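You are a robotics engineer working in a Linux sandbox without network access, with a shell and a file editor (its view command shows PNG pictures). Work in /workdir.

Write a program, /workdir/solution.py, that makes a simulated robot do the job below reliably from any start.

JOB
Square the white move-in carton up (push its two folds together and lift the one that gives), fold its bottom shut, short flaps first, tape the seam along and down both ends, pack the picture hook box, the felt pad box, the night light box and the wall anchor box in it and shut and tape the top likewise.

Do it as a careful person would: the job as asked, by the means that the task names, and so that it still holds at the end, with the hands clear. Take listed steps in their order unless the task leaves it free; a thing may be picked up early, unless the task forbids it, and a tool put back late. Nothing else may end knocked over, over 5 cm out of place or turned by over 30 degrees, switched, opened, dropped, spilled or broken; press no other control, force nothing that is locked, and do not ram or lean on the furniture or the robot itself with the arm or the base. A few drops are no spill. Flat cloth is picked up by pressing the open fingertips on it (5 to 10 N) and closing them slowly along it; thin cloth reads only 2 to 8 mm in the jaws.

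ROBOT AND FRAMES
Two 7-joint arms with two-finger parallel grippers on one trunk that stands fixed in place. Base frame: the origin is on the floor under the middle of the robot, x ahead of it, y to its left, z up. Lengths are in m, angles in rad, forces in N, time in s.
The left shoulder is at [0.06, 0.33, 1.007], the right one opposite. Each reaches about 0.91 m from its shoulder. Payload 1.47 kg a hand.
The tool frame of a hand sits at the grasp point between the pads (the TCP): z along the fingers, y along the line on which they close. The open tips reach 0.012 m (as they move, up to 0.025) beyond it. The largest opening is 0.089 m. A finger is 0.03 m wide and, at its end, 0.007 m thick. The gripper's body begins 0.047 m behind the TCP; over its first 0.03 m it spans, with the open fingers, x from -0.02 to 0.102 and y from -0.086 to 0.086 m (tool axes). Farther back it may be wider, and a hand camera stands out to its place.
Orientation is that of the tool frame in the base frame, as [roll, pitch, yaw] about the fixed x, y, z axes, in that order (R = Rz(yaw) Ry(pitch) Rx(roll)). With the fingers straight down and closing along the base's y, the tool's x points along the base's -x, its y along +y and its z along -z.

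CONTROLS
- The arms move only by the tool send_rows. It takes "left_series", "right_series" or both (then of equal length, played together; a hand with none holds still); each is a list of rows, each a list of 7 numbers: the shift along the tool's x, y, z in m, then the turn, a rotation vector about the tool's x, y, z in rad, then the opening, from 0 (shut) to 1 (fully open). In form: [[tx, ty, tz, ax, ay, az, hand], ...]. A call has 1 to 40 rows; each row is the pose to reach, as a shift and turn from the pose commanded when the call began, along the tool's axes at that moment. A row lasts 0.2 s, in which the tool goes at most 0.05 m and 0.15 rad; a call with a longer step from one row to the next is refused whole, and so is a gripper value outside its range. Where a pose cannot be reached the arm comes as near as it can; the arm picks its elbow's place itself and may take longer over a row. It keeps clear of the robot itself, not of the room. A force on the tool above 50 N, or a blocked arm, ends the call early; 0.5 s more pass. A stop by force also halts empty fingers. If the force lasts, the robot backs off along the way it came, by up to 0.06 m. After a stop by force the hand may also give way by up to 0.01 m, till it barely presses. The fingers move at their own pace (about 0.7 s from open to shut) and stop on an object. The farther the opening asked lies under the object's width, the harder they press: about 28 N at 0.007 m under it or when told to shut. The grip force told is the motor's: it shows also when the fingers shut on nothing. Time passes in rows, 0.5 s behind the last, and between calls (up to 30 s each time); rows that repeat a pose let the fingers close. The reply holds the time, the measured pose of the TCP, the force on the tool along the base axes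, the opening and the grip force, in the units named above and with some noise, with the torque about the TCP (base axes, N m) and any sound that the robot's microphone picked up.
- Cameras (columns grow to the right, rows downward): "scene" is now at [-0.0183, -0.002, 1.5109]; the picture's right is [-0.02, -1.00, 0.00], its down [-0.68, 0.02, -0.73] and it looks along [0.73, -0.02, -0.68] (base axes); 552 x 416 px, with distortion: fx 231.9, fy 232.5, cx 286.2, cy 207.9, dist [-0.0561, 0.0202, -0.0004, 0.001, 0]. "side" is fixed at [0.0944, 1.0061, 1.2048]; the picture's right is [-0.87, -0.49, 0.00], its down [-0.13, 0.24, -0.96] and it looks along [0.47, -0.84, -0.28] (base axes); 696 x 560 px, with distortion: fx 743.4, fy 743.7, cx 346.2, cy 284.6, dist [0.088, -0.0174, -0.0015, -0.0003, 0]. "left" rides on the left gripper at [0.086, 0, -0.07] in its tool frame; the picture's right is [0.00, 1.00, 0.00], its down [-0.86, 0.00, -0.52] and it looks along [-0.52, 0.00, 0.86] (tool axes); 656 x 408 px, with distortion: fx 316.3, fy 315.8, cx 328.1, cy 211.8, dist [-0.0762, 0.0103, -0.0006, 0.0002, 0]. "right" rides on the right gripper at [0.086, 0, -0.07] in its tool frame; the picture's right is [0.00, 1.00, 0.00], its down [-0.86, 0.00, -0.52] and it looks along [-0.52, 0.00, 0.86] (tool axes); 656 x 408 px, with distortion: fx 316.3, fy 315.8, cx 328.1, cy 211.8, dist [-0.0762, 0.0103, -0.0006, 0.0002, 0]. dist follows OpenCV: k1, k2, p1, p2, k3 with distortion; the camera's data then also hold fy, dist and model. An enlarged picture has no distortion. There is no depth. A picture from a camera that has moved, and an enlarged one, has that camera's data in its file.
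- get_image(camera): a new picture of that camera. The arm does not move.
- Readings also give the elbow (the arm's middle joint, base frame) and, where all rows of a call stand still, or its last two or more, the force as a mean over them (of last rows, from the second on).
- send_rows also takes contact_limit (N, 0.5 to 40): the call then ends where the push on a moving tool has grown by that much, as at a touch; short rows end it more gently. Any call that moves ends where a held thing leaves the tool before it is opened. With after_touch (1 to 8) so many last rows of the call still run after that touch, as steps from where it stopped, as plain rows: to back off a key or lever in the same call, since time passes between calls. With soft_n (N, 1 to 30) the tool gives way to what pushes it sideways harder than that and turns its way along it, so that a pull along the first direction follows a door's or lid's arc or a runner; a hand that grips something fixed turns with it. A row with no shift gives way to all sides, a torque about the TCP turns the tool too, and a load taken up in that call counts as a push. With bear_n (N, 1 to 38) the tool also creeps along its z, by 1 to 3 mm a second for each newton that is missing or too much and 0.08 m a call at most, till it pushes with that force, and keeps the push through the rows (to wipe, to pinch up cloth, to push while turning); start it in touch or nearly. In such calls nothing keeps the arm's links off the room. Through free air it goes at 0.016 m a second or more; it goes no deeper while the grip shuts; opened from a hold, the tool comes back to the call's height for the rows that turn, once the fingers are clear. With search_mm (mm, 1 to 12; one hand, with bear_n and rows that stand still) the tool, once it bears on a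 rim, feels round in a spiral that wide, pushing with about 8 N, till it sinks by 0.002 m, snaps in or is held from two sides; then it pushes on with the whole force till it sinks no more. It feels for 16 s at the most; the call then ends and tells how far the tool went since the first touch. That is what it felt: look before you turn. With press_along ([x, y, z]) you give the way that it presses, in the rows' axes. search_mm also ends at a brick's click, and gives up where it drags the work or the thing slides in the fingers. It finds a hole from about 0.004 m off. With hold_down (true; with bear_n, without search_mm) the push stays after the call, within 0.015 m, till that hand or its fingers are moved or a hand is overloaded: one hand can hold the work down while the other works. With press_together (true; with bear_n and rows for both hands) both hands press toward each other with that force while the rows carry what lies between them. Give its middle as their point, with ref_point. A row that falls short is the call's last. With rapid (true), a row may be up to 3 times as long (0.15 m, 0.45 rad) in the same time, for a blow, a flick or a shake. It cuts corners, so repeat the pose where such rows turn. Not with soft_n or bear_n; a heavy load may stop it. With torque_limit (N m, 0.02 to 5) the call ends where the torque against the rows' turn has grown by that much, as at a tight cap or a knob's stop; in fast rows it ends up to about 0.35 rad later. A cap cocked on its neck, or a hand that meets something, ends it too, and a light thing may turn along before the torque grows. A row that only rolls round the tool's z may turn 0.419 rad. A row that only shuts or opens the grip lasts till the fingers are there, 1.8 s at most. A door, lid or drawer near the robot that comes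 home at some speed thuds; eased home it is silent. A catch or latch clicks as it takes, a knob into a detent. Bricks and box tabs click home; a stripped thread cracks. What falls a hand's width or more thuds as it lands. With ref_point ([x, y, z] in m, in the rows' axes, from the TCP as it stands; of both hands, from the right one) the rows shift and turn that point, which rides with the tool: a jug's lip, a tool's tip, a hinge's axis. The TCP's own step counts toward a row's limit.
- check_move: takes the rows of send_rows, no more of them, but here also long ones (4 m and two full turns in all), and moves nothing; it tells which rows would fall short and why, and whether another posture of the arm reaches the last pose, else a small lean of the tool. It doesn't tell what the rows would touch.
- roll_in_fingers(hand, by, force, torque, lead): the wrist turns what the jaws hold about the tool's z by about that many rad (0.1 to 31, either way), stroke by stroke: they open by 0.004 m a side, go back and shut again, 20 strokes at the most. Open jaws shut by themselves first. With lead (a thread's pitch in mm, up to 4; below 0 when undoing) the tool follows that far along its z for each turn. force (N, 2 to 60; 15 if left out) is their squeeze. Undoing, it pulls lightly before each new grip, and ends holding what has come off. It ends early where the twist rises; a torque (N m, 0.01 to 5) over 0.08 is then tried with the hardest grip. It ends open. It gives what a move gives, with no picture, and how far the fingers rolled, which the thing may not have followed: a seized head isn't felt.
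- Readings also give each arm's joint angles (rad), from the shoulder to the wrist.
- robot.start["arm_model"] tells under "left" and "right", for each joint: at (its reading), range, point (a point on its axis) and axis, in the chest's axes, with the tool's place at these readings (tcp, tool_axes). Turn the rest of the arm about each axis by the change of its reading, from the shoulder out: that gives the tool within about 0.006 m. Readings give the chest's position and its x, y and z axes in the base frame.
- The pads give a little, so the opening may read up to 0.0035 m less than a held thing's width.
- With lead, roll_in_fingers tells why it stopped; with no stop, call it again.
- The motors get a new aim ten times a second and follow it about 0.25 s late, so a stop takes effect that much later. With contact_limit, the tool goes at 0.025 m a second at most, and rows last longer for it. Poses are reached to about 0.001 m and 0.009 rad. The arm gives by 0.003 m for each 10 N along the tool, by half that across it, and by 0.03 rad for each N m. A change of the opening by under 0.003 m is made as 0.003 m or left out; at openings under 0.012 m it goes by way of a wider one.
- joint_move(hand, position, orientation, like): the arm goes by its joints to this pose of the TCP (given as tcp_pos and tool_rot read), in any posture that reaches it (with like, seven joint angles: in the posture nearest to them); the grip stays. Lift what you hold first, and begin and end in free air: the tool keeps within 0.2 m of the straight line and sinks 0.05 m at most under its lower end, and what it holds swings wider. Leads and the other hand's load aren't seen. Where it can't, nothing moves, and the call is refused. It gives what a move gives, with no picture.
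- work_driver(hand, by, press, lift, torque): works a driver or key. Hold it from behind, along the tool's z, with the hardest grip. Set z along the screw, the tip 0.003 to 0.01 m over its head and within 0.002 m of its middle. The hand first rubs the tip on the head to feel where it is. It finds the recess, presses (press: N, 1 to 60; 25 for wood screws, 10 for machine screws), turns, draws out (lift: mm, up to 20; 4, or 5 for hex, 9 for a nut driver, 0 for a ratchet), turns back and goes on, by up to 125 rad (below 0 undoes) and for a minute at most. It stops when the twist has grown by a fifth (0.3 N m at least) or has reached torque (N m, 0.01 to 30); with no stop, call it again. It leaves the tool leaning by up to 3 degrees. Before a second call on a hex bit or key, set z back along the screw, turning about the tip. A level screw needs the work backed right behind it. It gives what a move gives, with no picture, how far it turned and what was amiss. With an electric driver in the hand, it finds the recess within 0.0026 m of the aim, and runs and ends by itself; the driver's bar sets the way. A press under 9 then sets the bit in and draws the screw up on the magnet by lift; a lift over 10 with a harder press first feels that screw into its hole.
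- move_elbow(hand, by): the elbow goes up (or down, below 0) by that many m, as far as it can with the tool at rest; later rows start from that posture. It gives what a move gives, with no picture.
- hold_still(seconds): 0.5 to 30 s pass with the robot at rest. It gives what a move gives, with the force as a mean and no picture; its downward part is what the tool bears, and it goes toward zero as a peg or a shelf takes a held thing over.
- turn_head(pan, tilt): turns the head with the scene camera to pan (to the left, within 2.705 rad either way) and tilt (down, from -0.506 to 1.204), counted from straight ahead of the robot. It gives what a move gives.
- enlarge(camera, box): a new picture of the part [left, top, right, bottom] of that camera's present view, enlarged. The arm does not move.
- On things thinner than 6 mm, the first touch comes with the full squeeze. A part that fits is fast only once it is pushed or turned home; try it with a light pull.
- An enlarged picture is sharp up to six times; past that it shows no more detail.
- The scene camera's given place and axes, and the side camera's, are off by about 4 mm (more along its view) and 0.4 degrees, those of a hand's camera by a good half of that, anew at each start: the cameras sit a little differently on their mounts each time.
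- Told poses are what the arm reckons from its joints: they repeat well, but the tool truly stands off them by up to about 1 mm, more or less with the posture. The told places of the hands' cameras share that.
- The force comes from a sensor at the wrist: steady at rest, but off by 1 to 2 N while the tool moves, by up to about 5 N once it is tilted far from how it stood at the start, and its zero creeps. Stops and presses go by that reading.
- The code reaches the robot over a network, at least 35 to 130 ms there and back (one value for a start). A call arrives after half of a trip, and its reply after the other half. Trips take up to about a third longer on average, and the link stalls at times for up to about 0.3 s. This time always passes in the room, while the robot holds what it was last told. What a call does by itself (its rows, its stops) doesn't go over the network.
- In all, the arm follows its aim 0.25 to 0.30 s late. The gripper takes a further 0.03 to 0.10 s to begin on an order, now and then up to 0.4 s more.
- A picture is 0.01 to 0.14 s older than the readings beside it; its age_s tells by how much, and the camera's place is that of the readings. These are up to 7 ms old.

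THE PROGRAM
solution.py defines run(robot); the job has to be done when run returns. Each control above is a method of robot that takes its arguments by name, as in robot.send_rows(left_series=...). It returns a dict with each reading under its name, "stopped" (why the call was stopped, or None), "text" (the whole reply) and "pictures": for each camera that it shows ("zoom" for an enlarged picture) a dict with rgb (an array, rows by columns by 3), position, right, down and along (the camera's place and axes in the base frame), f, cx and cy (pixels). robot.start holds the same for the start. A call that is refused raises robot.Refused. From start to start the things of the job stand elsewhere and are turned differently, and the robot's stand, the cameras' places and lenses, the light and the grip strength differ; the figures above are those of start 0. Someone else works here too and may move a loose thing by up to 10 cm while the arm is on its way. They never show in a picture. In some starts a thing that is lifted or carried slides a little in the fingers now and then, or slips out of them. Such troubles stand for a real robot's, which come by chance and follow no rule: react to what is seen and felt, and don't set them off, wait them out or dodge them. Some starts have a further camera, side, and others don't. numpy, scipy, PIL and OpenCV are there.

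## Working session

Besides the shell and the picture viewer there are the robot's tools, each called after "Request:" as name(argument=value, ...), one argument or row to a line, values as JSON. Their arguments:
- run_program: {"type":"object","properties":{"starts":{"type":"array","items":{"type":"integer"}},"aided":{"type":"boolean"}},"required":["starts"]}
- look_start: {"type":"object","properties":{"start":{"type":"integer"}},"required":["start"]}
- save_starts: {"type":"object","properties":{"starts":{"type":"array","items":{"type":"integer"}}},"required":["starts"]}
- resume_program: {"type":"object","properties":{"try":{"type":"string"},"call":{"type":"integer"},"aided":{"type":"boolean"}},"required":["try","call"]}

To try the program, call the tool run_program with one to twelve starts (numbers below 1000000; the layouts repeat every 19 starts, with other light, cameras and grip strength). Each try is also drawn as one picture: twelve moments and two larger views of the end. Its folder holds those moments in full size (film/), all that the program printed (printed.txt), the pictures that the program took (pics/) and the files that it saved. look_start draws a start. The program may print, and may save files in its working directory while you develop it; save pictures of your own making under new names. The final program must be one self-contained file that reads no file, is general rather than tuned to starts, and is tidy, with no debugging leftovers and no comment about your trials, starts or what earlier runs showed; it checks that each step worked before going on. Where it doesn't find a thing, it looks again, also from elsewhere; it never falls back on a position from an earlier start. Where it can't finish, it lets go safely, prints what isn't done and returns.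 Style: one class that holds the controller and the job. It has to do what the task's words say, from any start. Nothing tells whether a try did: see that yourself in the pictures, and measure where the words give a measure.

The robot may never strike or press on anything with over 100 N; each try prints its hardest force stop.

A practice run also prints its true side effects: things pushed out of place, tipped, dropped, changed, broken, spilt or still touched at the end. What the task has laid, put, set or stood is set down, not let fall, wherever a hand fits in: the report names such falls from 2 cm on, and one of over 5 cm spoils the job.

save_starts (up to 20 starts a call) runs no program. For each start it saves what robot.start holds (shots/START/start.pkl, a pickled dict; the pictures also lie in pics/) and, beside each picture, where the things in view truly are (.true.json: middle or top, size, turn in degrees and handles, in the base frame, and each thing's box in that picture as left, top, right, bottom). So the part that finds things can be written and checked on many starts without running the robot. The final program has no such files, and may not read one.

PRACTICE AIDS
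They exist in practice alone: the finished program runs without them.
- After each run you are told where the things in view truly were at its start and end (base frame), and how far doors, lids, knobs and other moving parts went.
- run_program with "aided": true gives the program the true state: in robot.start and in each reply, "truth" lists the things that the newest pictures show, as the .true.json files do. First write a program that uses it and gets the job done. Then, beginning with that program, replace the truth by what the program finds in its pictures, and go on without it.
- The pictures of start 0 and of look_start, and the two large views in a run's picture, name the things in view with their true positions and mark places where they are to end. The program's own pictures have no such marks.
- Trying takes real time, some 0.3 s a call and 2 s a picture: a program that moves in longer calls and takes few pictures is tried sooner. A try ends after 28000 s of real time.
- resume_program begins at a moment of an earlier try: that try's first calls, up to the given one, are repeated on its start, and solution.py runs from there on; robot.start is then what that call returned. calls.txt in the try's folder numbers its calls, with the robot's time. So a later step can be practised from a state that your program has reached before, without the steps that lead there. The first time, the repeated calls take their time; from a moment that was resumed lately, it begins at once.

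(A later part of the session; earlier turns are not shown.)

```bash
cd /workdir && ls && wc -l src/*.py && cat build.sh && cat src/a_head.py
```

```text
__pycache__
a.sh
build.sh
cam.py
dry.py
e.py
ed.py
exp1.py
g.py
g1.py
g2.py
ih.py
jumps.py
kin.py
l.sh
lay.pkl
lib.py
lib0.py
m.sh
mont.py
p.sh
p1.py
p2.py
pics
plan.py
roll2.py
rolls.pkl
rolls.py
runs
shots
solution.py
src
src_064
src_077
start0
steps.txt
summ.py
t.py
tabs.py
v
  439 src/a_head.py
  188 src/b_ctrl.py
  235 src/c_see.py
  726 src/d_job.py
   63 src/e_run.py
  121 src/z_dev.py
 1772 total
#!/bin/bash
# build.sh                       -> final solution.py
# build.sh STATE step step ...   -> dev solution.py (STATE = - or run:name)
cd /workdir
if [ $# = 0 ]; then cat src/[a-y]_*.py > solution.py; else
  st=$1; shift
  [ "$st" = - ] && st="" || st=$(ls /workdir/runs/${st%%:*}*/state_*${st##*:}*.pkl | head -1)
  cat src/[a-z]_*.py e.py > solution.py
  python3 - "$st" "$@" >> solution.py <<'PY'
import sys
print('STATE=%r\nSTEPS=%r'%(sys.argv[1],sys.argv[2:]))
PY
  [ -n "$st" ] && grep -h "=== $(basename $st .pkl | cut -c7-)" $(dirname $st)/log.txt
fi
python3 -m py_compile solution.py
"""Square up a flat carton, tape its bottom, pack four small boxes and tape its top."""
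import contextlib
import math
import re
from collections import namedtuple
from functools import partial

import cv2
import numpy as np
from scipy.optimize import least_squares
from scipy.spatial.transform import Rotation

HANDS = ("left", "right")
SIDES = {"left": 1, "right": -1}
UP = np.array([0.0, 0.0, 1.0])
AHEAD = np.array([1.0, 0.0, 0.0])
TABLE = 0.74
LEFT_HALF, RIGHT_HALF = np.array([0.68, 0.14, TABLE]), np.array([0.68, -0.48, TABLE])

# The carton: walls between their creases, card and flaps.
LENGTH, WIDTH, HEIGHT, CARD, FLAP = 0.22, 0.15, 0.102, 0.0035, 0.075
SHORT_HINGE = HEIGHT / 2 - 0.004          # above the walls' middle
SHEAR = 2                                 # degrees by which the creases spring back with the short flaps folded in
FLAT = (LENGTH + WIDTH, HEIGHT + 2 * FLAP)
FLAT_TOP = TABLE + 0.008
ON_FLAPS = TABLE + FLAP + HEIGHT / 2      # height of the walls' middle, bottom up
ON_END = TABLE + (LENGTH + CARD) / 2      # the same, standing on an end
UPRIGHT = TABLE + (HEIGHT + CARD) / 2     # the same, standing on its bottom

# How its upper flaps may stand: the left, the near, the right and the far one, in degrees inward.
ALL_UP, SHUT = (0, 0, 0, 0), (None,) * 4
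LONG_UP, SHORT_UP, AJAR = (0, None, 0, None), (None, 0, None, 0), (45, None, 45, None)
SPREAD = {"left": -35, "right": -85}      # beyond where the long flaps rest while the carton is packed

# The boxes in packing order, with the colours of their lids. They go into two stacks across the seam.
Box = namedtuple("Box", "name length width height label stripe")
BOXES = (
    Box("picture hook box", 0.082, 0.052, 0.034, "yellow", "black"),
    Box("felt pad box", 0.084, 0.048, 0.028, "green", "white"),
    Box("night light box", 0.078, 0.056, 0.038, "azure", "yellow"),
    Box("wall anchor box", 0.080, 0.050, 0.033, "red", "white"),
)
BOARD = TABLE + 0.009                     # what they lie on at first
FLOOR = TABLE + 0.009                     # of the upright carton
STACKS = ((0.032, 26), (-0.043, 0))       # near edge along the seam, and the lean that clears the end wall
BOX_PITCH = 20                            # of the fingers, which keeps the camera above the carton's rim

# The tape gun lying on its side; x runs from the middle of its roll toward its tip.
GUN = namedtuple("Tool", "name")("tape gun")
GUN_GRIP = np.array([-0.083, -0.0255, TABLE + 0.036])
GUN_RIM = np.array([0.106, -0.064, TABLE + 0.001])   # what it leans on when it is tilted
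GUN_BUTT = np.array([-0.1885, -0.0255, TABLE + 0.029])
ROLLER = np.array([0.108, -0.0595, TABLE + 0.030])
ROLLER_RADIUS = 0.0125
HUB_RADIUS, ROLL_RADIUS, ROLL_TOP = 0.0365, 0.054, TABLE + 0.055
TAPE_ENDS = {ON_FLAPS: 0.066, UPRIGHT: 0.050}        # how far the roller goes down an end wall
NEAR_LEAN = 63                            # of the gun at the near wall, which it then meets almost end on

OPEN = 0.089
FAST, EASY, SLOW = 0.04, 0.012, 0.004     # metres a row
SHOULDERS = {"left": np.array([0.06, 0.33, 1.007]), "right": np.array([0.06, -0.33, 1.007])}
PARKED = {"left": np.array([0.38, 0.64, 1.08]), "right": np.array([0.38, -0.64, 1.08])}
LEAST_TWIST = {"left": -225.0, "right": -170.0}
HAND_CORNERS = np.array([(x, y * side, z) for side in (-1, 1) for x, y, z in (
    (0.0, 0.09, -0.055), (0.108, 0.02, -0.068), (-0.058, 0.02, -0.122), (-0.038, 0.051, -0.15))])
SIGHT_DOUBT = np.array([0.006] * 3 + [0.007] * 3)    # of the scene camera's place and axes

MAP_CORNER, MAP_CELL, MAP_SHAPE = np.array([0.25, -0.9]), 0.004, (220, 380)

Pose = namedtuple("Pose", "at axes gap", defaults=(None,))
Place = namedtuple("Place", "x y yaw")
Shape = namedtuple("Shape", "base rise flaps", defaults=((),))


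class Trouble(Exception):
    """A step has not worked."""


class OutOfReach(Trouble):
    """An arm has fallen short of its pose."""


def sin(degrees):
    return math.sin(math.radians(degrees))


def cos(degrees):
    return math.cos(math.radians(degrees))


def wrap(degrees, period=360.0):
    return (degrees + period / 2) % period - period / 2


def unit(vector):
    return np.asarray(vector, float) / np.linalg.norm(vector)


def heading(degrees):
    return np.array([cos(degrees), sin(degrees), 0.0])


def bearing(vector):
    return math.degrees(math.atan2(vector[1], vector[0]))


def point(place, along=0.0, across=0.0, z=0.0):
    """A point given in the frame of a thing on the table; z is its height above the floor."""
    c, s = cos(place.yaw), sin(place.yaw)
    return np.array([place.x + along * c - across * s, place.y + along * s + across * c, z])


def between(start, end, share):
    return Place(*(a + (b - a) * share for a, b in zip(start, end)))


def apart(one, other):
    return math.hypot(one.x - other.x, one.y - other.y)


def frame(z, x):
    """Tool axes with the fingers along z and the camera toward x."""
    z = unit(z)
    x = unit(x - z * (x @ z))
    y = np.array([z[1] * x[2] - z[2] * x[1], z[2] * x[0] - z[0] * x[2], z[0] * x[1] - z[1] * x[0]])
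    return np.column_stack([x, y, z])


def leaning(toward, degrees, camera):
    """Tool axes with the fingers down and the wrist leaning toward a direction."""
    return frame(-UP * cos(degrees) - toward * sin(degrees), camera)


def finger_reach(gap):
    """How far the fingertips stand beyond the TCP at this opening."""
    return math.sqrt(0.055 ** 2 - (gap / 2 - 0.009) ** 2) - 0.0298


def tips_at(at, axes, gap=0.0):
    """The pose that has the middle between the fingertips at this point."""
    return Pose(at - axes[:, 2] * finger_reach(gap), axes, gap)


def touching(at, normal, axes, gap=0.0):
    """The pose whose fingertips just touch the face that has this point and normal."""
    depth = 0.014 * abs(axes[:, 0] @ normal) + (gap / 2 + 0.007) * abs(axes[:, 1] @ normal)
    return tips_at(at + normal * depth, axes, gap)


def shifted(pose, by):
    return pose._replace(at=pose.at + by)


def joined(outer, inner):
    """A pose that is given in the frame of another, in the frame that holds that one."""
    return Pose(outer.at + outer.axes @ inner.at, outer.axes @ inner.axes, inner.gap)


def inverse(pose):
    return Pose(-pose.axes.T @ pose.at, pose.axes.T, pose.gap)


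def crosswise(place):
    """The direction across a thing that points away from the robot."""
    return heading(wrap(place.yaw + 90, 180))


def lying_pose(place, z=0.0):
    return Pose(point(place, z=z), frame(UP, heading(place.yaw)))


def swing_twist(axes):
    """Split tool axes into the tilt from straight down and the camera's heading."""
    z = axes[:, 2]
    level = math.hypot(z[0], z[1])
    swing = np.array([z[1], -z[0], 0.0]) * (math.atan2(level, -z[2]) / max(level, 1e-9))
    return swing, bearing(Rotation.from_rotvec(-swing).apply(axes[:, 0]))


def from_swing_twist(swing, twist):
    return Rotation.from_rotvec(swing).as_matrix() @ frame(-UP, heading(twist))


def turn_between(one, other):
    return Rotation.from_matrix(one.T @ other).as_rotvec()


def spare_reach(hand, pose):
    """How far the wrist stays inside the range of its arm, neither stretched nor folded."""
    z = pose.axes[:, 2]
    offset = pose.at - 0.247 * z - SHOULDERS[hand]
    axial = offset @ z
    span = np.hypot(axial, np.sqrt(np.maximum((offset ** 2).sum(-1) - axial ** 2, 0.0)) - 0.076)
    return np.minimum(0.645 - span, span - 0.125)


def within_reach(hand, pose, spare=0.012):
    """A pose in free air, drawn toward the shoulder as far as the arm needs."""
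    back = unit((SHOULDERS[hand] - pose.at) * [1, 1, 0])
    for distance in np.arange(0.0, 0.2, 0.002):
        if spare_reach(hand, shifted(pose, back * distance)) > spare:
            return shifted(pose, back * distance)
    return pose


def spare_room(carton, pose):
    """How far a hand stays from the upright carton and its spread flaps."""
    corners = pose.at + HAND_CORNERS @ pose.axes.T
    along, across = local(carton, corners)
    side = WIDTH / 2 + np.interp(corners[:, 2], [UPRIGHT + HEIGHT / 2, UPRIGHT + HEIGHT / 2 + FLAP], [0.003, 0.035])
    return np.max([abs(along) - LENGTH / 2, abs(across) - side, corners[:, 2] - TABLE - HEIGHT - FLAP], axis=0).min()


def corrected(picture, error):
    """The picture with its camera shifted and turned."""
    turn = Rotation.from_rotvec(error[3:])
    return dict(picture, position=picture["position"] + error[:3],
                **{key: turn.apply(picture[key]) for key in ("right", "down", "along")})


def project(picture, points):
    """Pixels (column, row) of points in the base frame."""
    offset = np.asarray(points, float) - np.asarray(picture["position"])
    depth = np.maximum(offset @ np.asarray(picture["along"]), 1e-3)
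    x = np.clip(offset @ np.asarray(picture["right"]) / depth, -2.0, 2.0)
    y = np.clip(offset @ np.asarray(picture["down"]) / depth, -2.0, 2.0)
    if picture.get("dist") is not None:
        k1, k2, p1, p2, k3 = picture["dist"]
        r = x * x + y * y
        bulge = 1 + r * (k1 + r * (k2 + r * k3))
        x, y = (x * bulge + 2 * p1 * x * y + p2 * (r + 2 * x * x),
                y * bulge + 2 * p2 * x * y + p1 * (r + 2 * y * y))
    return np.stack([picture["cx"] + picture["f"] * x,
                     picture["cy"] + (picture.get("fy") or picture["f"]) * y], -1)


def sight_lines(picture, pixels):
    """The directions in which the camera sees these pixels."""
    lens = np.array([[picture["f"], 0, picture["cx"]], [0, picture.get("fy") or picture["f"], picture["cy"]], [0, 0, 1]])
    level = cv2.undistortPoints(np.float64(pixels)[:, None], lens, np.float64(picture.get("dist", np.zeros(5))))[:, 0]
    return picture["along"] + level @ np.array([picture["right"], picture["down"]])


def sample(image, pixels, border=cv2.BORDER_REPLICATE):
    pixels = np.atleast_2d(pixels).astype(np.float32)
    grid = pixels if pixels.ndim == 3 else pixels[None]
    values = cv2.remap(image, grid[..., 0], grid[..., 1], cv2.INTER_LINEAR, borderMode=border)
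    return values if pixels.ndim == 3 else values[0]


def placed(place, points):
    """Points of a thing's own frame in the base frame."""
    c, s = cos(place.yaw), sin(place.yaw)
    return np.asarray(points) @ np.array([[c, s, 0], [-s, c, 0], [0, 0, 1]]) + [place.x, place.y, 0]


def local(place, points):
    """Points of the base frame along and across a thing."""
    offset = points - point(place)
    return offset @ heading(place.yaw), offset @ heading(place.yaw + 90)


def lattice(xs, ys, z):
    x, y = np.meshgrid(xs, ys, indexing="ij")
    return np.stack([x, y, np.full_like(x, z)], -1)


def patch(back, front, right, left):
    """Points that fill a rectangle in a thing's own frame."""
    along, across = (np.linspace(a, b, 2 + int((b - a) / 0.03)) for a, b in ((back, front), (right, left)))
    return lattice(along, across, 0.0).reshape(-1, 3)


MAP = lattice(*(MAP_CORNER[i] + MAP_CELL * np.arange(MAP_SHAPE[i]) for i in range(2)), 0.0)


def plan_view(picture, z):
    """The picture as a map of the level plane at height z; black where it is not seen."""
    return sample(picture["rgb"], project(picture, MAP + z * UP), cv2.BORDER_CONSTANT)


def colours(rgb):
    """Masks of the colours that tell the things apart."""
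    r, g, b = np.moveaxis(np.log(rgb.astype(np.float32) + 8), -1, 0)
    seen = rgb.max(-1) > 0
    return {
        "blue": (b - r > 0.22) & (b - g > 0.05),
        "azure": (b - r > 0.6) & (b - g > 0.22) & (b > math.log(90)),
        "white": (abs(b - r) < 0.22) & (abs(g - r) < 0.15) & (g > math.log(105)),
        "red": (r - g > 0.6) & (g - b < 0.25),
        "orange": (r - b > 0.75) & (g - b > 0.3) & (r - g > 0.28),
        "yellow": (g - b > 0.6) & (r - g < 0.28),
        "green": (g - r > 0.22) & (g - b > 0.1),
        "black": seen & (rgb.max(-1) < 75),
        "seen": seen,
    }


def best_match(layers, stencil, radius, yaws):
    """Place and score of the best match of a stencil, which gives one weight map a layer."""
    cells = np.arange(-round(radius / MAP_CELL), round(radius / MAP_CELL) + 1) * MAP_CELL
    x, y = np.meshgrid(cells, cells, indexing="ij")
    best = (-np.inf, None)
    for yaw in yaws:
        weights = stencil(x * cos(yaw) + y * sin(yaw), y * cos(yaw) - x * sin(yaw))
        shares = [cv2.filter2D(layer.astype(np.float32), -1, np.float32(weight / weight.sum()),
                               borderType=cv2.BORDER_CONSTANT) for layer, weight in zip(layers, weights)]
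        score = np.prod(np.maximum(shares, 0.0), axis=0) ** (1 / len(layers))
        cell = np.unravel_index(score.argmax(), score.shape)
        if score[cell] > best[0]:
            best = (float(score[cell]), Place(*(MAP_CORNER + MAP_CELL * np.array(cell)), float(yaw)))
    return best[1], best[0]


def outline(corners, closed=True):
    corners = [np.asarray(corner, float) for corner in corners]
    return list(zip(corners, corners[1:] + corners[:1] * closed))


def rectangle(length, width, z):
    return outline([(a * length / 2, b * width / 2, z) for a, b in ((1, 1), (-1, 1), (-1, -1), (1, -1))])


def circle(radius, z):
    return outline([heading(angle) * radius + UP * z for angle in range(0, 360, 15)])


FLAT_EDGES = rectangle(*FLAT, FLAT_TOP)
GUN_EDGES = circle(ROLL_RADIUS, ROLL_TOP) + circle(HUB_RADIUS, ROLL_TOP) + [
    (np.array([-0.185, side, z]), np.array([-0.065, side, z]))
    for side, z in ((-0.0375, TABLE + 0.04), (-0.0135, TABLE + 0.02))]
GUN_PADS = Pose(GUN_GRIP, frame(heading(90), AHEAD))


def on_gun(pitch):
    """The hand on the gun's handle, in the gun's frame."""
    return Pose(GUN_GRIP, leaning(-AHEAD, pitch, AHEAD), 0.0)


def slipped(hold, along, turn, aside=0.0):
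    """A hold on the gun after that has slid along the pads and turned between them (in rad)."""
    pads = joined(GUN_PADS, inverse(lying_pose(Place(along, 0.0, math.degrees(turn)), aside)))
    return joined(pads, joined(inverse(GUN_PADS), hold))


def upright_hold(gun):
    """The most upright hold that is in reach: it leaves the wrist most room at the carton's near wall."""
    holds = [on_gun(pitch) for pitch in range(0, 36, 5)]
    return next((hold for hold in holds if spare_reach("right", joined(lying_pose(gun), hold)) > 0.012), holds[-1])


def block(length, width, height, foot=TABLE):
    return Shape(np.array([corner for corner, _ in rectangle(length, width, foot)]), UP * height)


def tube(angle):
    """The carton on its side with its end walls raised by this angle, in the frame of the flat."""
    fold = np.array([-FLAT[0] / 2, -FLAT[1] / 2, TABLE + CARD / 2])
    wall = np.array([WIDTH * cos(angle), 0.0, WIDTH * sin(angle) + CARD])
    return Shape(fold + [0 * AHEAD, LENGTH * AHEAD, LENGTH * AHEAD + wall, wall], np.array([0.0, FLAT[1], 0.0]))


def standing(middle, angles, shear=SHEAR):
    """The carton with its walls' middle at this height and those upper flaps that have an angle."""
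    base, rise, _ = block(LENGTH + CARD, WIDTH + CARD, middle + HEIGHT / 2 - TABLE)
    base[:, 0] += base[:, 1] * sin(shear if middle == ON_FLAPS else -shear)
    flaps = [(a + 0.005 * unit(b - a), b - 0.005 * unit(b - a), FLAP * (UP * cos(angle) - unit((a + b) * [1, 1, 0]) * sin(angle)))
             for (a, b), angle in zip(outline(base + rise), angles) if angle is not None]
    return Shape(base, rise, flaps)


ENDWISE = Shape(block(HEIGHT + FLAP, WIDTH + CARD, 0.0).base - FLAP / 2 * AHEAD, (LENGTH + CARD) * UP)


def seen_edges(picture, place, shape):
    """The edges of those faces of a prism that look toward the camera, and the outlines of its flaps."""
    def keyed(lines):
        return {tuple(np.round(a + b, 4)): (a, b) for a, b in lines}

    base, rise, flaps = shape
    eye = np.array([*local(place, np.asarray(picture["position"])), picture["position"][2]])
    edges = {}
    for face in [base, base + rise] + [np.array([a, b, b + rise, a + rise]) for a, b in outline(base)]:
        normal = unit(np.cross(face[1] - face[0], face[2] - face[1]))
        normal *= np.sign(normal @ (face.mean(0) - base.mean(0) - rise / 2))
        if normal @ unit(eye - face.mean(0)) > 0.08:
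            edges.update(keyed(outline(face)))
    for a, b, flap in flaps:
        edges.pop(*keyed([(a, b)]), None)
        edges.update(keyed(outline([a, a + flap, b + flap, b], closed=False)))
    return list(edges.values())


def fit_edges(picture, edges, guess, shift, turn):
    """Slide and turn a thing's edges onto those in the picture: its place and the share that is seen."""
    points, directions = [], []
    spacing = sum(np.linalg.norm(b - a) for a, b in edges) / 130
    for a, b in edges:
        count = max(1, round(np.linalg.norm(b - a) / spacing))
        points += [a + (b - a) * (i + 0.5) / count for i in range(count)]
        directions += [unit(b - a)] * count
    points, directions = np.array(points), np.array(directions)
    size = np.sqrt((points[:, :2] ** 2).sum(1).mean())
    metres = np.linalg.norm(placed(guess, points.mean(0)) - picture["position"]) / picture["f"]
    image = np.log(picture["rgb"].astype(np.float32) + 25)

    def contrast(view, place, offsets, across):
        pixels = project(picture, placed(place, points)[None] + offsets[:, None])
        tangent = project(picture, placed(place, points + 0.001 * directions)) - project(picture, placed(place, points))
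        normal = tangent[:, ::-1] * [1, -1] * across / (np.linalg.norm(tangent, axis=1, keepdims=True) + 1e-9)
        jump = np.linalg.norm(sample(view, pixels + normal) - sample(view, pixels - normal), axis=-1)
        return jump / (jump + 0.25)

    step = max(min(shift / 5, size / 22), 0.8 * metres)
    leads = [guess]
    while True:
        across = max(1.2, step / metres)
        view = cv2.GaussianBlur(image, (0, 0), 0.6 * across)
        span = np.arange(-round(shift / step), round(shift / step) + 1) * step
        offsets = lattice(span, span, 0.0).reshape(-1, 3)
        yaw_step = math.degrees(step / size)
        found = []
        for lead in leads:
            trials = []
            for k in range(-round(turn / yaw_step), round(turn / yaw_step) + 1):
                trial = lead._replace(yaw=lead.yaw + k * yaw_step)
                scores = contrast(view, trial, offsets, across).mean(1)
                trials += [(scores[i], Place(trial.x + offsets[i, 0], trial.y + offsets[i, 1], trial.yaw))
                           for i in np.argsort(scores)[-12:]]
            found += trials
        leads = []
        for _, place in sorted(found, reverse=True):
            if len(leads) < 4 and all(apart(place, other) + size * abs(math.radians(place.yaw - other.yaw))
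                                      > 2.5 * step for other in leads):
                leads.append(place)
        if step < 0.6 * metres:
            seen = contrast(view, leads[0], np.zeros((1, 3)), 1.5) > 0.25
            return leads[0], float(seen.mean())
        shift, turn, step = step, yaw_step * (turn > 0), step / 2
```

```bash
cd /workdir && cat src/b_ctrl.py
```

```text
class CartonJob:
    """The two arms, the cameras and the steps of the job."""

    def __init__(self, robot):
        self.robot = robot
        self.reply = robot.start
        self.aim = {hand: self.pose(hand) for hand in HANDS}
        self.zero = {hand: np.zeros(3) for hand in HANDS}
        self.held = {hand: None for hand in HANDS}
        self.sounds = ""
        self.sight_error, self.sightings = np.zeros(6), []
        self.overview = self.clearance = self.table_edge = None
        self.carton = self.shape = self.flaps = self.bottom_near = self.gun = self.gun_home = self.first_slip = None
        self.middle, self.top_folded = ON_FLAPS, False
        self.gun_hold = self.first_hold = self.box_grip = None

    # Moving the arms

    def call(self, control, **arguments):
        reply = getattr(self.robot, control)(**arguments)
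        if "left_tcp_pos" in reply:
            self.reply = reply
        self.sounds += " ".join(line for line in reply["text"].splitlines() if line.startswith("heard"))
        return reply

    def pose(self, hand):
        axes = Rotation.from_euler("xyz", self.reply[f"{hand}_tool_rot"]).as_matrix()
        return Pose(np.array(self.reply[f"{hand}_tcp_pos"]), axes, self.reply[f"{hand}_width"])

    def tare(self, *hands):
        for hand in hands:
            self.zero[hand] = np.array(self.reply[f"{hand}_ft_force"])

    def force(self, hand):
        """The force that the hand exerts, counted from its last taring."""
        return self.zero[hand] - self.reply[f"{hand}_ft_force"]

    def wait(self, seconds):
        self.call("hold_still", seconds=seconds)

    def rows(self, paths, speed, turn):
        """Cut the hands' paths into rows that are played together."""
        rows, last = [], {hand: self.aim[hand] for hand in paths}
        for poses in zip(*paths.values()):
            goal = {hand: pose._replace(gap=last[hand].gap) if pose.gap is None else pose
                    for hand, pose in zip(paths, poses)}
            turns = {hand: turn_between(last[hand].axes, goal[hand].axes) for hand in paths}
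            count = math.ceil(max(max(np.linalg.norm(goal[hand].at - last[hand].at) / speed,
                                      np.linalg.norm(turns[hand]) / turn, 1.0) for hand in paths))
            for share in np.arange(1, count + 1) / count:
                rows.append({hand: Pose(last[hand].at + (goal[hand].at - last[hand].at) * share,
                                        last[hand].axes @ Rotation.from_rotvec(turns[hand] * share).as_matrix(),
                                        goal[hand].gap) for hand in paths})
            last = goal
        return rows

    def send(self, rows, **options):
        """One call of send_rows; returns why it ended early, if it did."""
        series = {}
        for hand in rows[0]:
            start = self.aim[hand]
            series[f"{hand}_series"] = [
                [*map(float, start.axes.T @ (row[hand].at - start.at)),
                 *map(float, turn_between(start.axes, row[hand].axes)),
                 float(np.clip(row[hand].gap / OPEN, 0.0, 1.0))] for row in rows]
        reply = self.call("send_rows", **series, **options)
        self.aim.update(rows[-1])
        reason = reply["stopped"] or next((line for line in reply["text"].splitlines() if "out of reach" in line), None)
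        if reason:
            for hand in HANDS if reply["stopped"] else rows[0]:
                self.aim[hand] = self.pose(hand)._replace(gap=self.aim[hand].gap)
        for hand, thing in self.held.items():
            if thing and (self.pose(hand).gap < 0.005 or self.reply[f"{hand}_finger_force"] < 2.0):
                self.held[hand] = None
                raise Trouble(f"the {thing.name} has slipped out of the {hand} hand")
        return reason

    def move(self, paths, speed=FAST, turn=0.12):
        """Take each hand of paths through its poses, all in step."""
        rows, shortfalls = self.rows(paths, speed, turn), 0
        while rows:
            batch = rows[:min(40, int(2.8 / turn))]
            reason = self.send(batch)
            if not reason:
                rows = rows[len(batch):]
                continue
            done = int(re.search(r"row (\d+)", reason + " row 1").group(1))
            if "out of reach" in reason:
                shortfalls += 1
                if shortfalls > 8 or any(np.linalg.norm(self.aim[hand].at - goal.at) > 0.012
                                         or np.linalg.norm(turn_between(self.aim[hand].axes, goal.axes)) > 0.06
                                         for hand, goal in batch[done - 1].items()):
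                    raise OutOfReach(reason)
            elif "left the tool" in reason:
                done = min(done, len(rows) - 1)
            else:
                raise Trouble(reason)
            rows = self.rows({hand: [row[hand] for row in rows[done:]] for hand in paths}, speed * 1.01, turn * 1.01)

    def go(self, hand, *poses, speed=FAST, turn=0.12):
        self.move({hand: poses}, speed, turn)

    def nudge(self, hand, by, speed=EASY):
        self.go(hand, shifted(self.aim[hand], by), speed=speed)

    def grip(self, hand, gap):
        """Open or shut the jaws where they are; returns the opening reached."""
        self.go(hand, self.aim[hand]._replace(gap=gap))
        return self.pose(hand).gap

    def touch(self, hand, by, newtons=2.0):
        """Move until the hand meets something; returns whether it did."""
        rows = self.rows({hand: [shifted(self.aim[hand], by)]}, 0.002, 0.1)[:40]
        return bool(self.send(rows, contact_limit=newtons))

    def press(self, hand, direction, newtons, limit, give=0.0008):
        """Push on by short steps, which leave the other hand's hold alone; returns whether the force is reached."""
        gone = step = 0.0
        for _ in range(20):
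            missing = newtons - self.force(hand) @ direction
            if abs(missing) < 0.2 * newtons:
                return True
            if missing * step < 0:
                give /= 2
            step = float(np.clip(missing * give, -0.006, 0.006))
            gone += step
            if gone > limit:
                break
            self.nudge(hand, direction * step, SLOW)
        return False

    def hold_down(self, hand, newtons, give=0.0008, limit=0.022):
        if not self.press(hand, -UP, newtons, limit, give):
            raise Trouble(f"the {hand} hand finds nothing firm to press on")

    def way(self, hand, goal, height):
        """A way through free air, no lower than height, that keeps the wrist within its turn."""
        start = self.aim[hand]
        (swing, twist), (goal_swing, goal_twist) = swing_twist(start.axes), swing_twist(goal.axes)
        wound = bearing(start.at - SHOULDERS[hand]) + SIDES[hand] * math.degrees(self.reply[f"{hand}_joint angles"][6])
        twist = wound + wrap(twist - wound)
        goal_twist = LEAST_TWIST[hand] + (goal_twist - LEAST_TWIST[hand]) % 360
        begin, end = (pose.at + UP * max(0.0, height - pose.at[2]) for pose in (start, goal))
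        poses = [within_reach(hand, Pose(begin + (end - begin) * share,
                                         from_swing_twist(swing + (goal_swing - swing) * share,
                                                          twist + (goal_twist - twist) * share), goal.gap))
                 for share in np.linspace(0, 1, 7)]
        return [poses[0]._replace(gap=start.gap)] + poses[1:] + [within_reach(hand, goal)]

    def travel(self, goals, height):
        """Take hands through free air to their goals; an arm that gets stuck goes by its joints."""
        try:
            self.move({hand: self.way(hand, goal, height) for hand, goal in goals.items()})
        except OutOfReach:
            for hand, goal in goals.items():
                self.swing(hand, self.way(hand, goal, height)[-2])
                self.go(hand, *self.way(hand, goal, height)[-2:])
        for hand in goals:      # A row that falls short under load leaves the robot with another aim than is noted here.
            if not self.held[hand] and np.linalg.norm(self.pose(hand).at - self.aim[hand].at) > 0.003:
                goal, self.aim[hand] = self.aim[hand], self.pose(hand)._replace(gap=self.aim[hand].gap)
                self.go(hand, goal)

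    def swing(self, hand, pose):
        """Go to a pose by the joints, into the posture with the elbow up and the wrist unwound."""
        azimuth = bearing(pose.at - SHOULDERS[hand])
        twist = wrap(swing_twist(pose.axes)[1] - azimuth)
        like = [-SIDES[hand] * math.radians(azimuth), 0.1, 0.0, 1.7, 0.0, 1.4, SIDES[hand] * math.radians(twist)]
        try:
            self.call("joint_move", hand=hand, position=pose.at.tolist(), like=like,
                      orientation=Rotation.from_matrix(pose.axes).as_euler("xyz").tolist())
        except self.robot.Refused as refusal:
            raise OutOfReach(f"the {hand} arm finds no way: {refusal}") from refusal
        self.aim[hand] = self.pose(hand)._replace(gap=self.aim[hand].gap)

    def parked(self, hand):
        return np.linalg.norm(self.aim[hand].at - PARKED[hand]) < 0.01

    def park(self, *hands, height=1.06):
        """Take hands out of the view, and undo the twist that the arms gather on their ways."""
        goals = {hand: Pose(PARKED[hand], frame(-UP, AHEAD)) for hand in hands if not self.parked(hand)}
        if goals:
            self.travel(goals, height)
        for hand, goal in goals.items():
            if max(abs(self.reply[f"{hand}_joint angles"][joint]) for joint in (2, 4)) > 0.35:
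                with contextlib.suppress(OutOfReach):
                    self.swing(hand, goal)
```

```bash
cd /workdir && cat src/c_see.py src/e_run.py
```

```text
    # Looking

    def picture(self, control, **arguments):
        picture = dict(next(iter(self.call(control, **arguments)["pictures"].values())))
        return corrected(picture, self.sight_error) if arguments["camera"] == "scene" else picture

    def correct_sight(self, seen, true):
        """Correct the scene camera by a point that it has seen and a hand camera has measured from nearby."""
        def misfit(error):
            camera = corrected(self.overview, error - self.sight_error)
            return np.hstack([(project(camera, spot) - pixel) / 0.35 for pixel, spot in self.sightings] + [error / SIGHT_DOUBT])

        self.sightings.append((project(self.overview, seen), true))
        error = least_squares(misfit, self.sight_error).x
        self.overview, self.sight_error = corrected(self.overview, error - self.sight_error), error

    def look_around(self):
        self.overview = self.picture("get_image", camera="scene")
        return self.overview

    def look_at(self, spot, radius):
        """An enlarged picture of the scene camera."""
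        rows, columns = self.overview["rgb"].shape[:2]
        half = self.overview["f"] * radius / ((spot - self.overview["position"]) @ self.overview["along"])
        half = np.minimum([half, half * rows / columns], [columns / 2, rows / 2])
        middle = np.clip(project(self.overview, spot), half, [columns, rows] - half)
        return self.picture("enlarge", camera="scene", box=[int(v) for v in (*(middle - half), *(middle + half))])

    def views(self, hand, spot):
        """Pictures of the table: from the head, first round this spot, and then from a hand held over it."""
        yield self.look_at(spot, 0.4)
        self.park(*HANDS)
        yield self.look_around()
        for half in (LEFT_HALF, RIGHT_HALF):
            yield self.look_at(half, 0.45)
        self.travel({hand: Pose(np.array([0.45, spot[1], 1.1]), leaning(-AHEAD, 45, AHEAD), OPEN)}, 1.06)
        picture = self.picture("get_image", camera=hand)
        self.park(hand)
        yield picture

    def find_flat(self):
        """The flat carton; its yaw points from the fold that stays down to the fold that lifts."""
        def stencil(along, across):
            outside = np.maximum(abs(along) - FLAT[0] / 2, abs(across) - FLAT[1] / 2)
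            return outside < 0, (outside >= 0) & (outside < 0.02)

        for view in self.views("right", (LEFT_HALF + 2 * RIGHT_HALF) / 3):
            masks = colours(plan_view(view, FLAT_TOP))
            rough, score = best_match([masks["white"], masks["blue"]], stencil, 0.26, range(-180, 0, 4))
            if score < 0.7:
                continue
            picture = self.look_at(point(rough, z=FLAT_TOP), 0.32)
            flat, seen = fit_edges(picture, FLAT_EDGES, rough, 0.02, 5)
            if seen < 0.6:
                continue
            grey = picture["rgb"].mean(-1).astype(np.float32)
            slots = []
            for side in (-1, 1):
                strip = lattice(side * (LENGTH - WIDTH) / 2 + np.linspace(-0.008, 0.008, 17),
                                np.r_[-0.115:-0.06:0.005, 0.065:0.12:0.005], FLAT_TOP)
                shade = np.median(sample(grey, project(picture, placed(flat, strip))), axis=1)
                slots.append(shade.min() / shade.max())
            return flat if slots[0] < slots[1] else flat._replace(yaw=flat.yaw + 180)
        raise Trouble("the flat carton is not to be seen")

    def fit_flat(self, guess):
        """The flat carton where it should be, or else wherever it has got to."""
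        picture = self.look_at(point(guess, z=FLAT_TOP), 0.32)
        flat, seen = fit_edges(picture, FLAT_EDGES, guess, 0.025, 6)
        return flat if seen > 0.6 else self.find_flat()

    def look_at_shape(self, place, shape, margin):
        corners = placed(place, np.vstack(seen_edges(self.overview, place, shape)))
        return self.look_at((corners.min(0) + corners.max(0)) / 2, 0.24 + margin)

    def find_shape(self, shapes):
        """Which of these shapes the carton has, and its place: near the last, or wherever it has got to."""
        fits, guess = [], self.carton
        for shift, turn, handicap in ((0.02, 8, 0.0), (0.12, 24, 0.08)):
            picture = self.look_at_shape(guess, list(shapes.values())[len(shapes) // 2], shift)
            for name, shape in shapes.items():
                place, seen = fit_edges(picture, seen_edges(picture, guess, shape), guess, shift, turn)
                fits.append((seen - handicap, name, place))
            seen, name, place = max(fits, key=lambda fit: fit[0])
            if seen > 0.8:
                break
        if seen < 0.58:
            raise Trouble("the carton does not stand as it should")
        self.carton, self.shape = place, shapes[name]
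        return name

    def glimpse(self, shape, shift, turn):
        """The place of the carton while the hands hide a part of it, or None."""
        picture = self.look_at_shape(self.carton, shape, 0.75 * shift)
        place, seen = fit_edges(picture, seen_edges(picture, self.carton, shape), self.carton, shift, turn)
        return place if seen > 0.4 else None

    def stays_put(self):
        place = self.glimpse(self.shape, 0.11, 0)
        return place is not None and apart(place, self.carton) < 0.006

    def find_tube(self):
        """Look at the carton on its side; returns how far its end walls are raised."""
        return self.find_shape({angle: tube(angle) for angle in (2, 15, 30, 45, 60, 72, 82, 90, 98, 106)})

    def find_carton(self, middle, *flaps, shears=(SHEAR,)):
        """Look where the standing carton is now; its upper flaps stand at one of these sets of angles."""
        self.flaps, _ = self.find_shape({(angles, shear): standing(middle, angles, shear) for angles in flaps for shear in shears})
        return self.carton

    def find_open_tube(self):
        return self.find_carton(ON_FLAPS, ALL_UP, shears=range(-12, 13, 4))

    def find_box(self, box):
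        """A box by the colours of its lid, wherever it lies outside the carton."""
        def stencil(along, across):
            outside = np.maximum(abs(along) - box.length / 2, abs(across) - box.width / 2)
            stripe = across > 0.27 * box.width
            return (outside < 0) & ~stripe, (outside < 0) & stripe, (outside > 0.004) & (outside < 0.016)

        def match(picture):
            masks = colours(plan_view(picture, BOARD + box.height))
            along, across = local(self.carton, MAP)
            label = masks[box.label] & ((abs(along) > LENGTH / 2) | (abs(across) > WIDTH / 2))
            return best_match([label, masks[box.stripe], ~label], stencil, 0.07, range(-180, 180, 6))

        for view in self.views("left", LEFT_HALF):
            rough, score = match(view)
            if score > 0.35:
                picture = self.look_at(point(rough, z=BOARD + box.height), 0.15)
                rough, score = match(picture)
                place, seen = max((self.fit_box(picture, box, rough._replace(yaw=rough.yaw + turn), 0.026)
                                   for turn in (0, 90)), key=lambda fit: fit[1])
                if score > 0.5 and seen > 0.7:
                    return place
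        raise Trouble(f"the {box.name} is not to be seen")

    @staticmethod
    def fit_box(picture, box, guess, shift):
        shapes = [block(box.length, box.width, box.height, foot) for foot in (BOARD, TABLE)]
        return max((fit_edges(picture, seen_edges(picture, guess, shape), guess, shift, 12) for shape in shapes),
                   key=lambda fit: fit[1])

    def find_gun(self):
        """The middle of the gun's roll, and the way that its tip points."""
        def stencil(along, across):
            radius = np.hypot(along, across)
            handle = (abs(along + 0.125) < 0.055) & (abs(across - GUN_GRIP[1]) < 0.012)
            return radius < 0.03, (radius > 0.038) & (radius < 0.052), handle

        for view in self.views("right", RIGHT_HALF):
            masks = colours(plan_view(view, TABLE + 0.05))
            rough, score = best_match([masks["red"], masks["orange"], masks["red"]], stencil, 0.2, range(-180, 180, 6))
            gun = self.fit_gun(rough) if score > 0.6 else None
            if gun:
                return gun
        raise Trouble("the tape gun is not to be seen")

    def fit_gun(self, guess):
        gun, seen = fit_edges(self.look_at(point(guess, -0.05, z=TABLE + 0.04), 0.2), GUN_EDGES, guess, 0.015, 8)
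        return gun if seen > 0.55 else None

    def find_slip(self):
        """How the held gun lies between the pads, by the rim of its red hub in the hand camera's picture."""
        def misfit(slip):
            to_gun = joined(slipped(self.first_hold, *slip), inverse(self.pose("right")))
            eye, ways = to_gun.at + to_gun.axes @ picture["position"], lines @ to_gun.axes.T
            return np.linalg.norm(eye[:2] + ways[:, :2] * (ROLL_TOP - eye[2]) / ways[:, 2:], axis=1) - HUB_RADIUS

        picture = self.picture("get_image", camera="right")
        r, g, b = cv2.split(cv2.blur(np.float32(picture["rgb"]), (5, 5)))
        red = cv2.morphologyEx(np.uint8((r - b > 12) & (g - b < 0.27 * (r - b))), cv2.MORPH_OPEN, np.ones((9, 9), np.uint8))
        blobs, _ = cv2.findContours(red, cv2.RETR_EXTERNAL, cv2.CHAIN_APPROX_NONE)
        rim = max(blobs, key=cv2.contourArea, default=np.zeros((0, 1, 2)))[::4, 0]
        rim = rim[((rim > 0) & (rim + 1 < red.shape[::-1])).all(1)]
        if len(rim) > 30:
            lines = sight_lines(picture, rim)
            fit = least_squares(misfit, np.zeros(3), loss="soft_l1", f_scale=0.0003)
            if np.mean(abs(fit.fun) < 0.001) > 0.6 and abs(fit.x[2]) < 0.008:
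                return fit.x[:2]
        raise Trouble("the tape gun hangs askew in the hand")

    def check_hold(self):
        """Allow for how far the gun has slid and turned between the pads; returns whether that is little."""
        slip = self.find_slip() - self.first_slip
        self.gun_hold = slipped(self.first_hold, *slip)
        self.note('slip', np.round(slip * [1000, 57.3], 1))
        return abs(slip[0]) < 0.012 and abs(slip[1]) < 0.15

    def map_table(self, flat=None):
        """Chart the table's front edge and how far each spot lies from anything but the flat carton."""
        view = plan_view(self.look_around(), TABLE)
        masks = colours(view)
        bare = masks["blue"] & ~masks["azure"]
        if flat:
            light = np.where(bare, view[..., 2], 0)[:, abs(MAP[0, :, 1] + 0.15) < 0.4]
            rows = np.percentile(light, 70, axis=1)
            self.table_edge = MAP[np.argmax(rows > 0.75 * np.median(light[light > 0])), 0, 0]
            along, across = local(flat, MAP)
            bare |= (abs(along) < FLAT[0] / 2 + 0.014) & (abs(across) < FLAT[1] / 2 + 0.014)
        taken = ~bare & (MAP[..., 0] > self.table_edge + 0.015)
        taken = cv2.morphologyEx(np.uint8(taken), cv2.MORPH_OPEN, np.ones((8, 8), np.uint8))
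        along, across = local(self.gun, MAP)
        taken[np.hypot(along, across) < 0.056] = 1
        taken[(along > -0.19) & (along < 0.12) & (abs(across - GUN_GRIP[1]) < 0.015)] = 1
        self.clearance = MAP_CELL * (cv2.distanceTransform(1 - taken, cv2.DIST_L2, 5)
                                     - cv2.distanceTransform(taken, cv2.DIST_L2, 5))

    def room(self, points):
        """How far the nearest of each set of points stays from other things."""
        return sample(self.clearance, ((points[..., :2] - MAP_CORNER) / MAP_CELL)[..., ::-1]).min(-1)

    def best_spot(self, wish, yaws, zones, foot, poses, swept=None, butt=None):
        """The place near wish with room in its zones, the table under its foot and its poses in reach.

        The points of swept need room on the way there, and the point butt keeps off the right shoulder.
        """
        grid = lattice(wish.x % 0.01 + np.arange(0.42, 0.76, 0.01), wish.y + np.arange(-0.25, 0.25, 0.01), 0.0)
        grid, best = grid.reshape(-1, 3), (-np.inf, wish)
        for yaw in yaws:
            origin = Place(0.0, 0.0, yaw)
            margins = [self.room(grid[:, None] + placed(origin, zones)),
                       grid[:, 0] + placed(origin, foot)[:, 0].min() - self.table_edge]
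            margins += [spare_reach(hand, shifted(pose, grid)) for hand, pose in poses(origin)]
            for share in (0.25, 0.5, 0.75) if swept is not None else ():
                passing = grid[:, None] * share + placed(between(wish, origin, share), swept)
                margins.append(self.room(passing) + 0.012)
            if butt is not None:
                margins.append(np.linalg.norm(grid + placed(origin, butt) - SHOULDERS["right"], axis=1) - 0.17)
            score = (np.minimum(np.min(margins, axis=0), 0.015) * 30 + np.minimum(margins, 0.03).sum(0)
                     - np.linalg.norm(grid - point(wish), axis=1) - 0.002 * abs(yaw - wish.yaw))
            if score.max() > best[0]:
                best = (score.max(), Place(*grid[score.argmax(), :2], yaw))
        return best[1]

    # The whole job

    def withdraw(self):
        """Put down what the hands hold, let go of the carton and park."""
        def rise(hand):
            if self.held[hand]:
                raised = shifted(self.aim[hand], max(0.0, self.middle + 0.25 - self.aim[hand].at[2]) * UP)
                self.go(hand, within_reach(hand, raised), speed=0.02)

        def put_down(hand):
            if self.held[hand] == GUN:
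                self.put_gun_back()
            elif self.held[hand]:
                self.put_aside(hand)

        def let_go(hand):
            if not self.held[hand] and not self.parked(hand):
                self.grip(hand, min(OPEN, self.pose(hand).gap + 0.015))
                self.go(hand, within_reach(hand, shifted(self.aim[hand], 0.06 * UP)), speed=EASY)

        def leave(hand):
            if not self.held[hand]:
                self.park(hand)

        for action in (rise, put_down, let_go, leave) * 2:
            for hand in HANDS[::-1]:
                with contextlib.suppress(Trouble, self.robot.Refused):
                    action(hand)

    def attempt(self, step):
        """Do a step; if it fails, let go and begin it anew from what is then seen."""
        for tries_left in range(5, -1, -1):
            try:
                return step()
            except (Trouble, self.robot.Refused) as trouble:
                print(f"Trouble: {trouble}")
                self.withdraw()
                if not tries_left or any(self.held.values()):
                    raise

    def stages(self):
        return [("squaring the carton up", [self.survey, self.square_up]),
                ("folding the bottom's short flaps", [self.stand_up, self.swing_round, self.fold_short_flaps, self.crease_short_flaps]),
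                ("shutting and taping the bottom", [self.seal]),
                ("turning the carton upright", [self.turn_upright, self.spread_long_flaps]),
                *((f"packing the {box.name}", [partial(self.pack, box)]) for box in BOXES),
                ("shutting and taping the top", [self.seal])]

    def do_job(self):
        stages = self.stages()
        for index, (_, steps) in enumerate(stages):
            try:
                for step in steps:
                    self.attempt(step)
            except (Trouble, self.robot.Refused):
                print("Not done: " + "; ".join(name for name, _ in stages[index:]) + ".")
                return
        print("The carton is packed and taped.")


def run(robot):
    CartonJob(robot).do_job()
```

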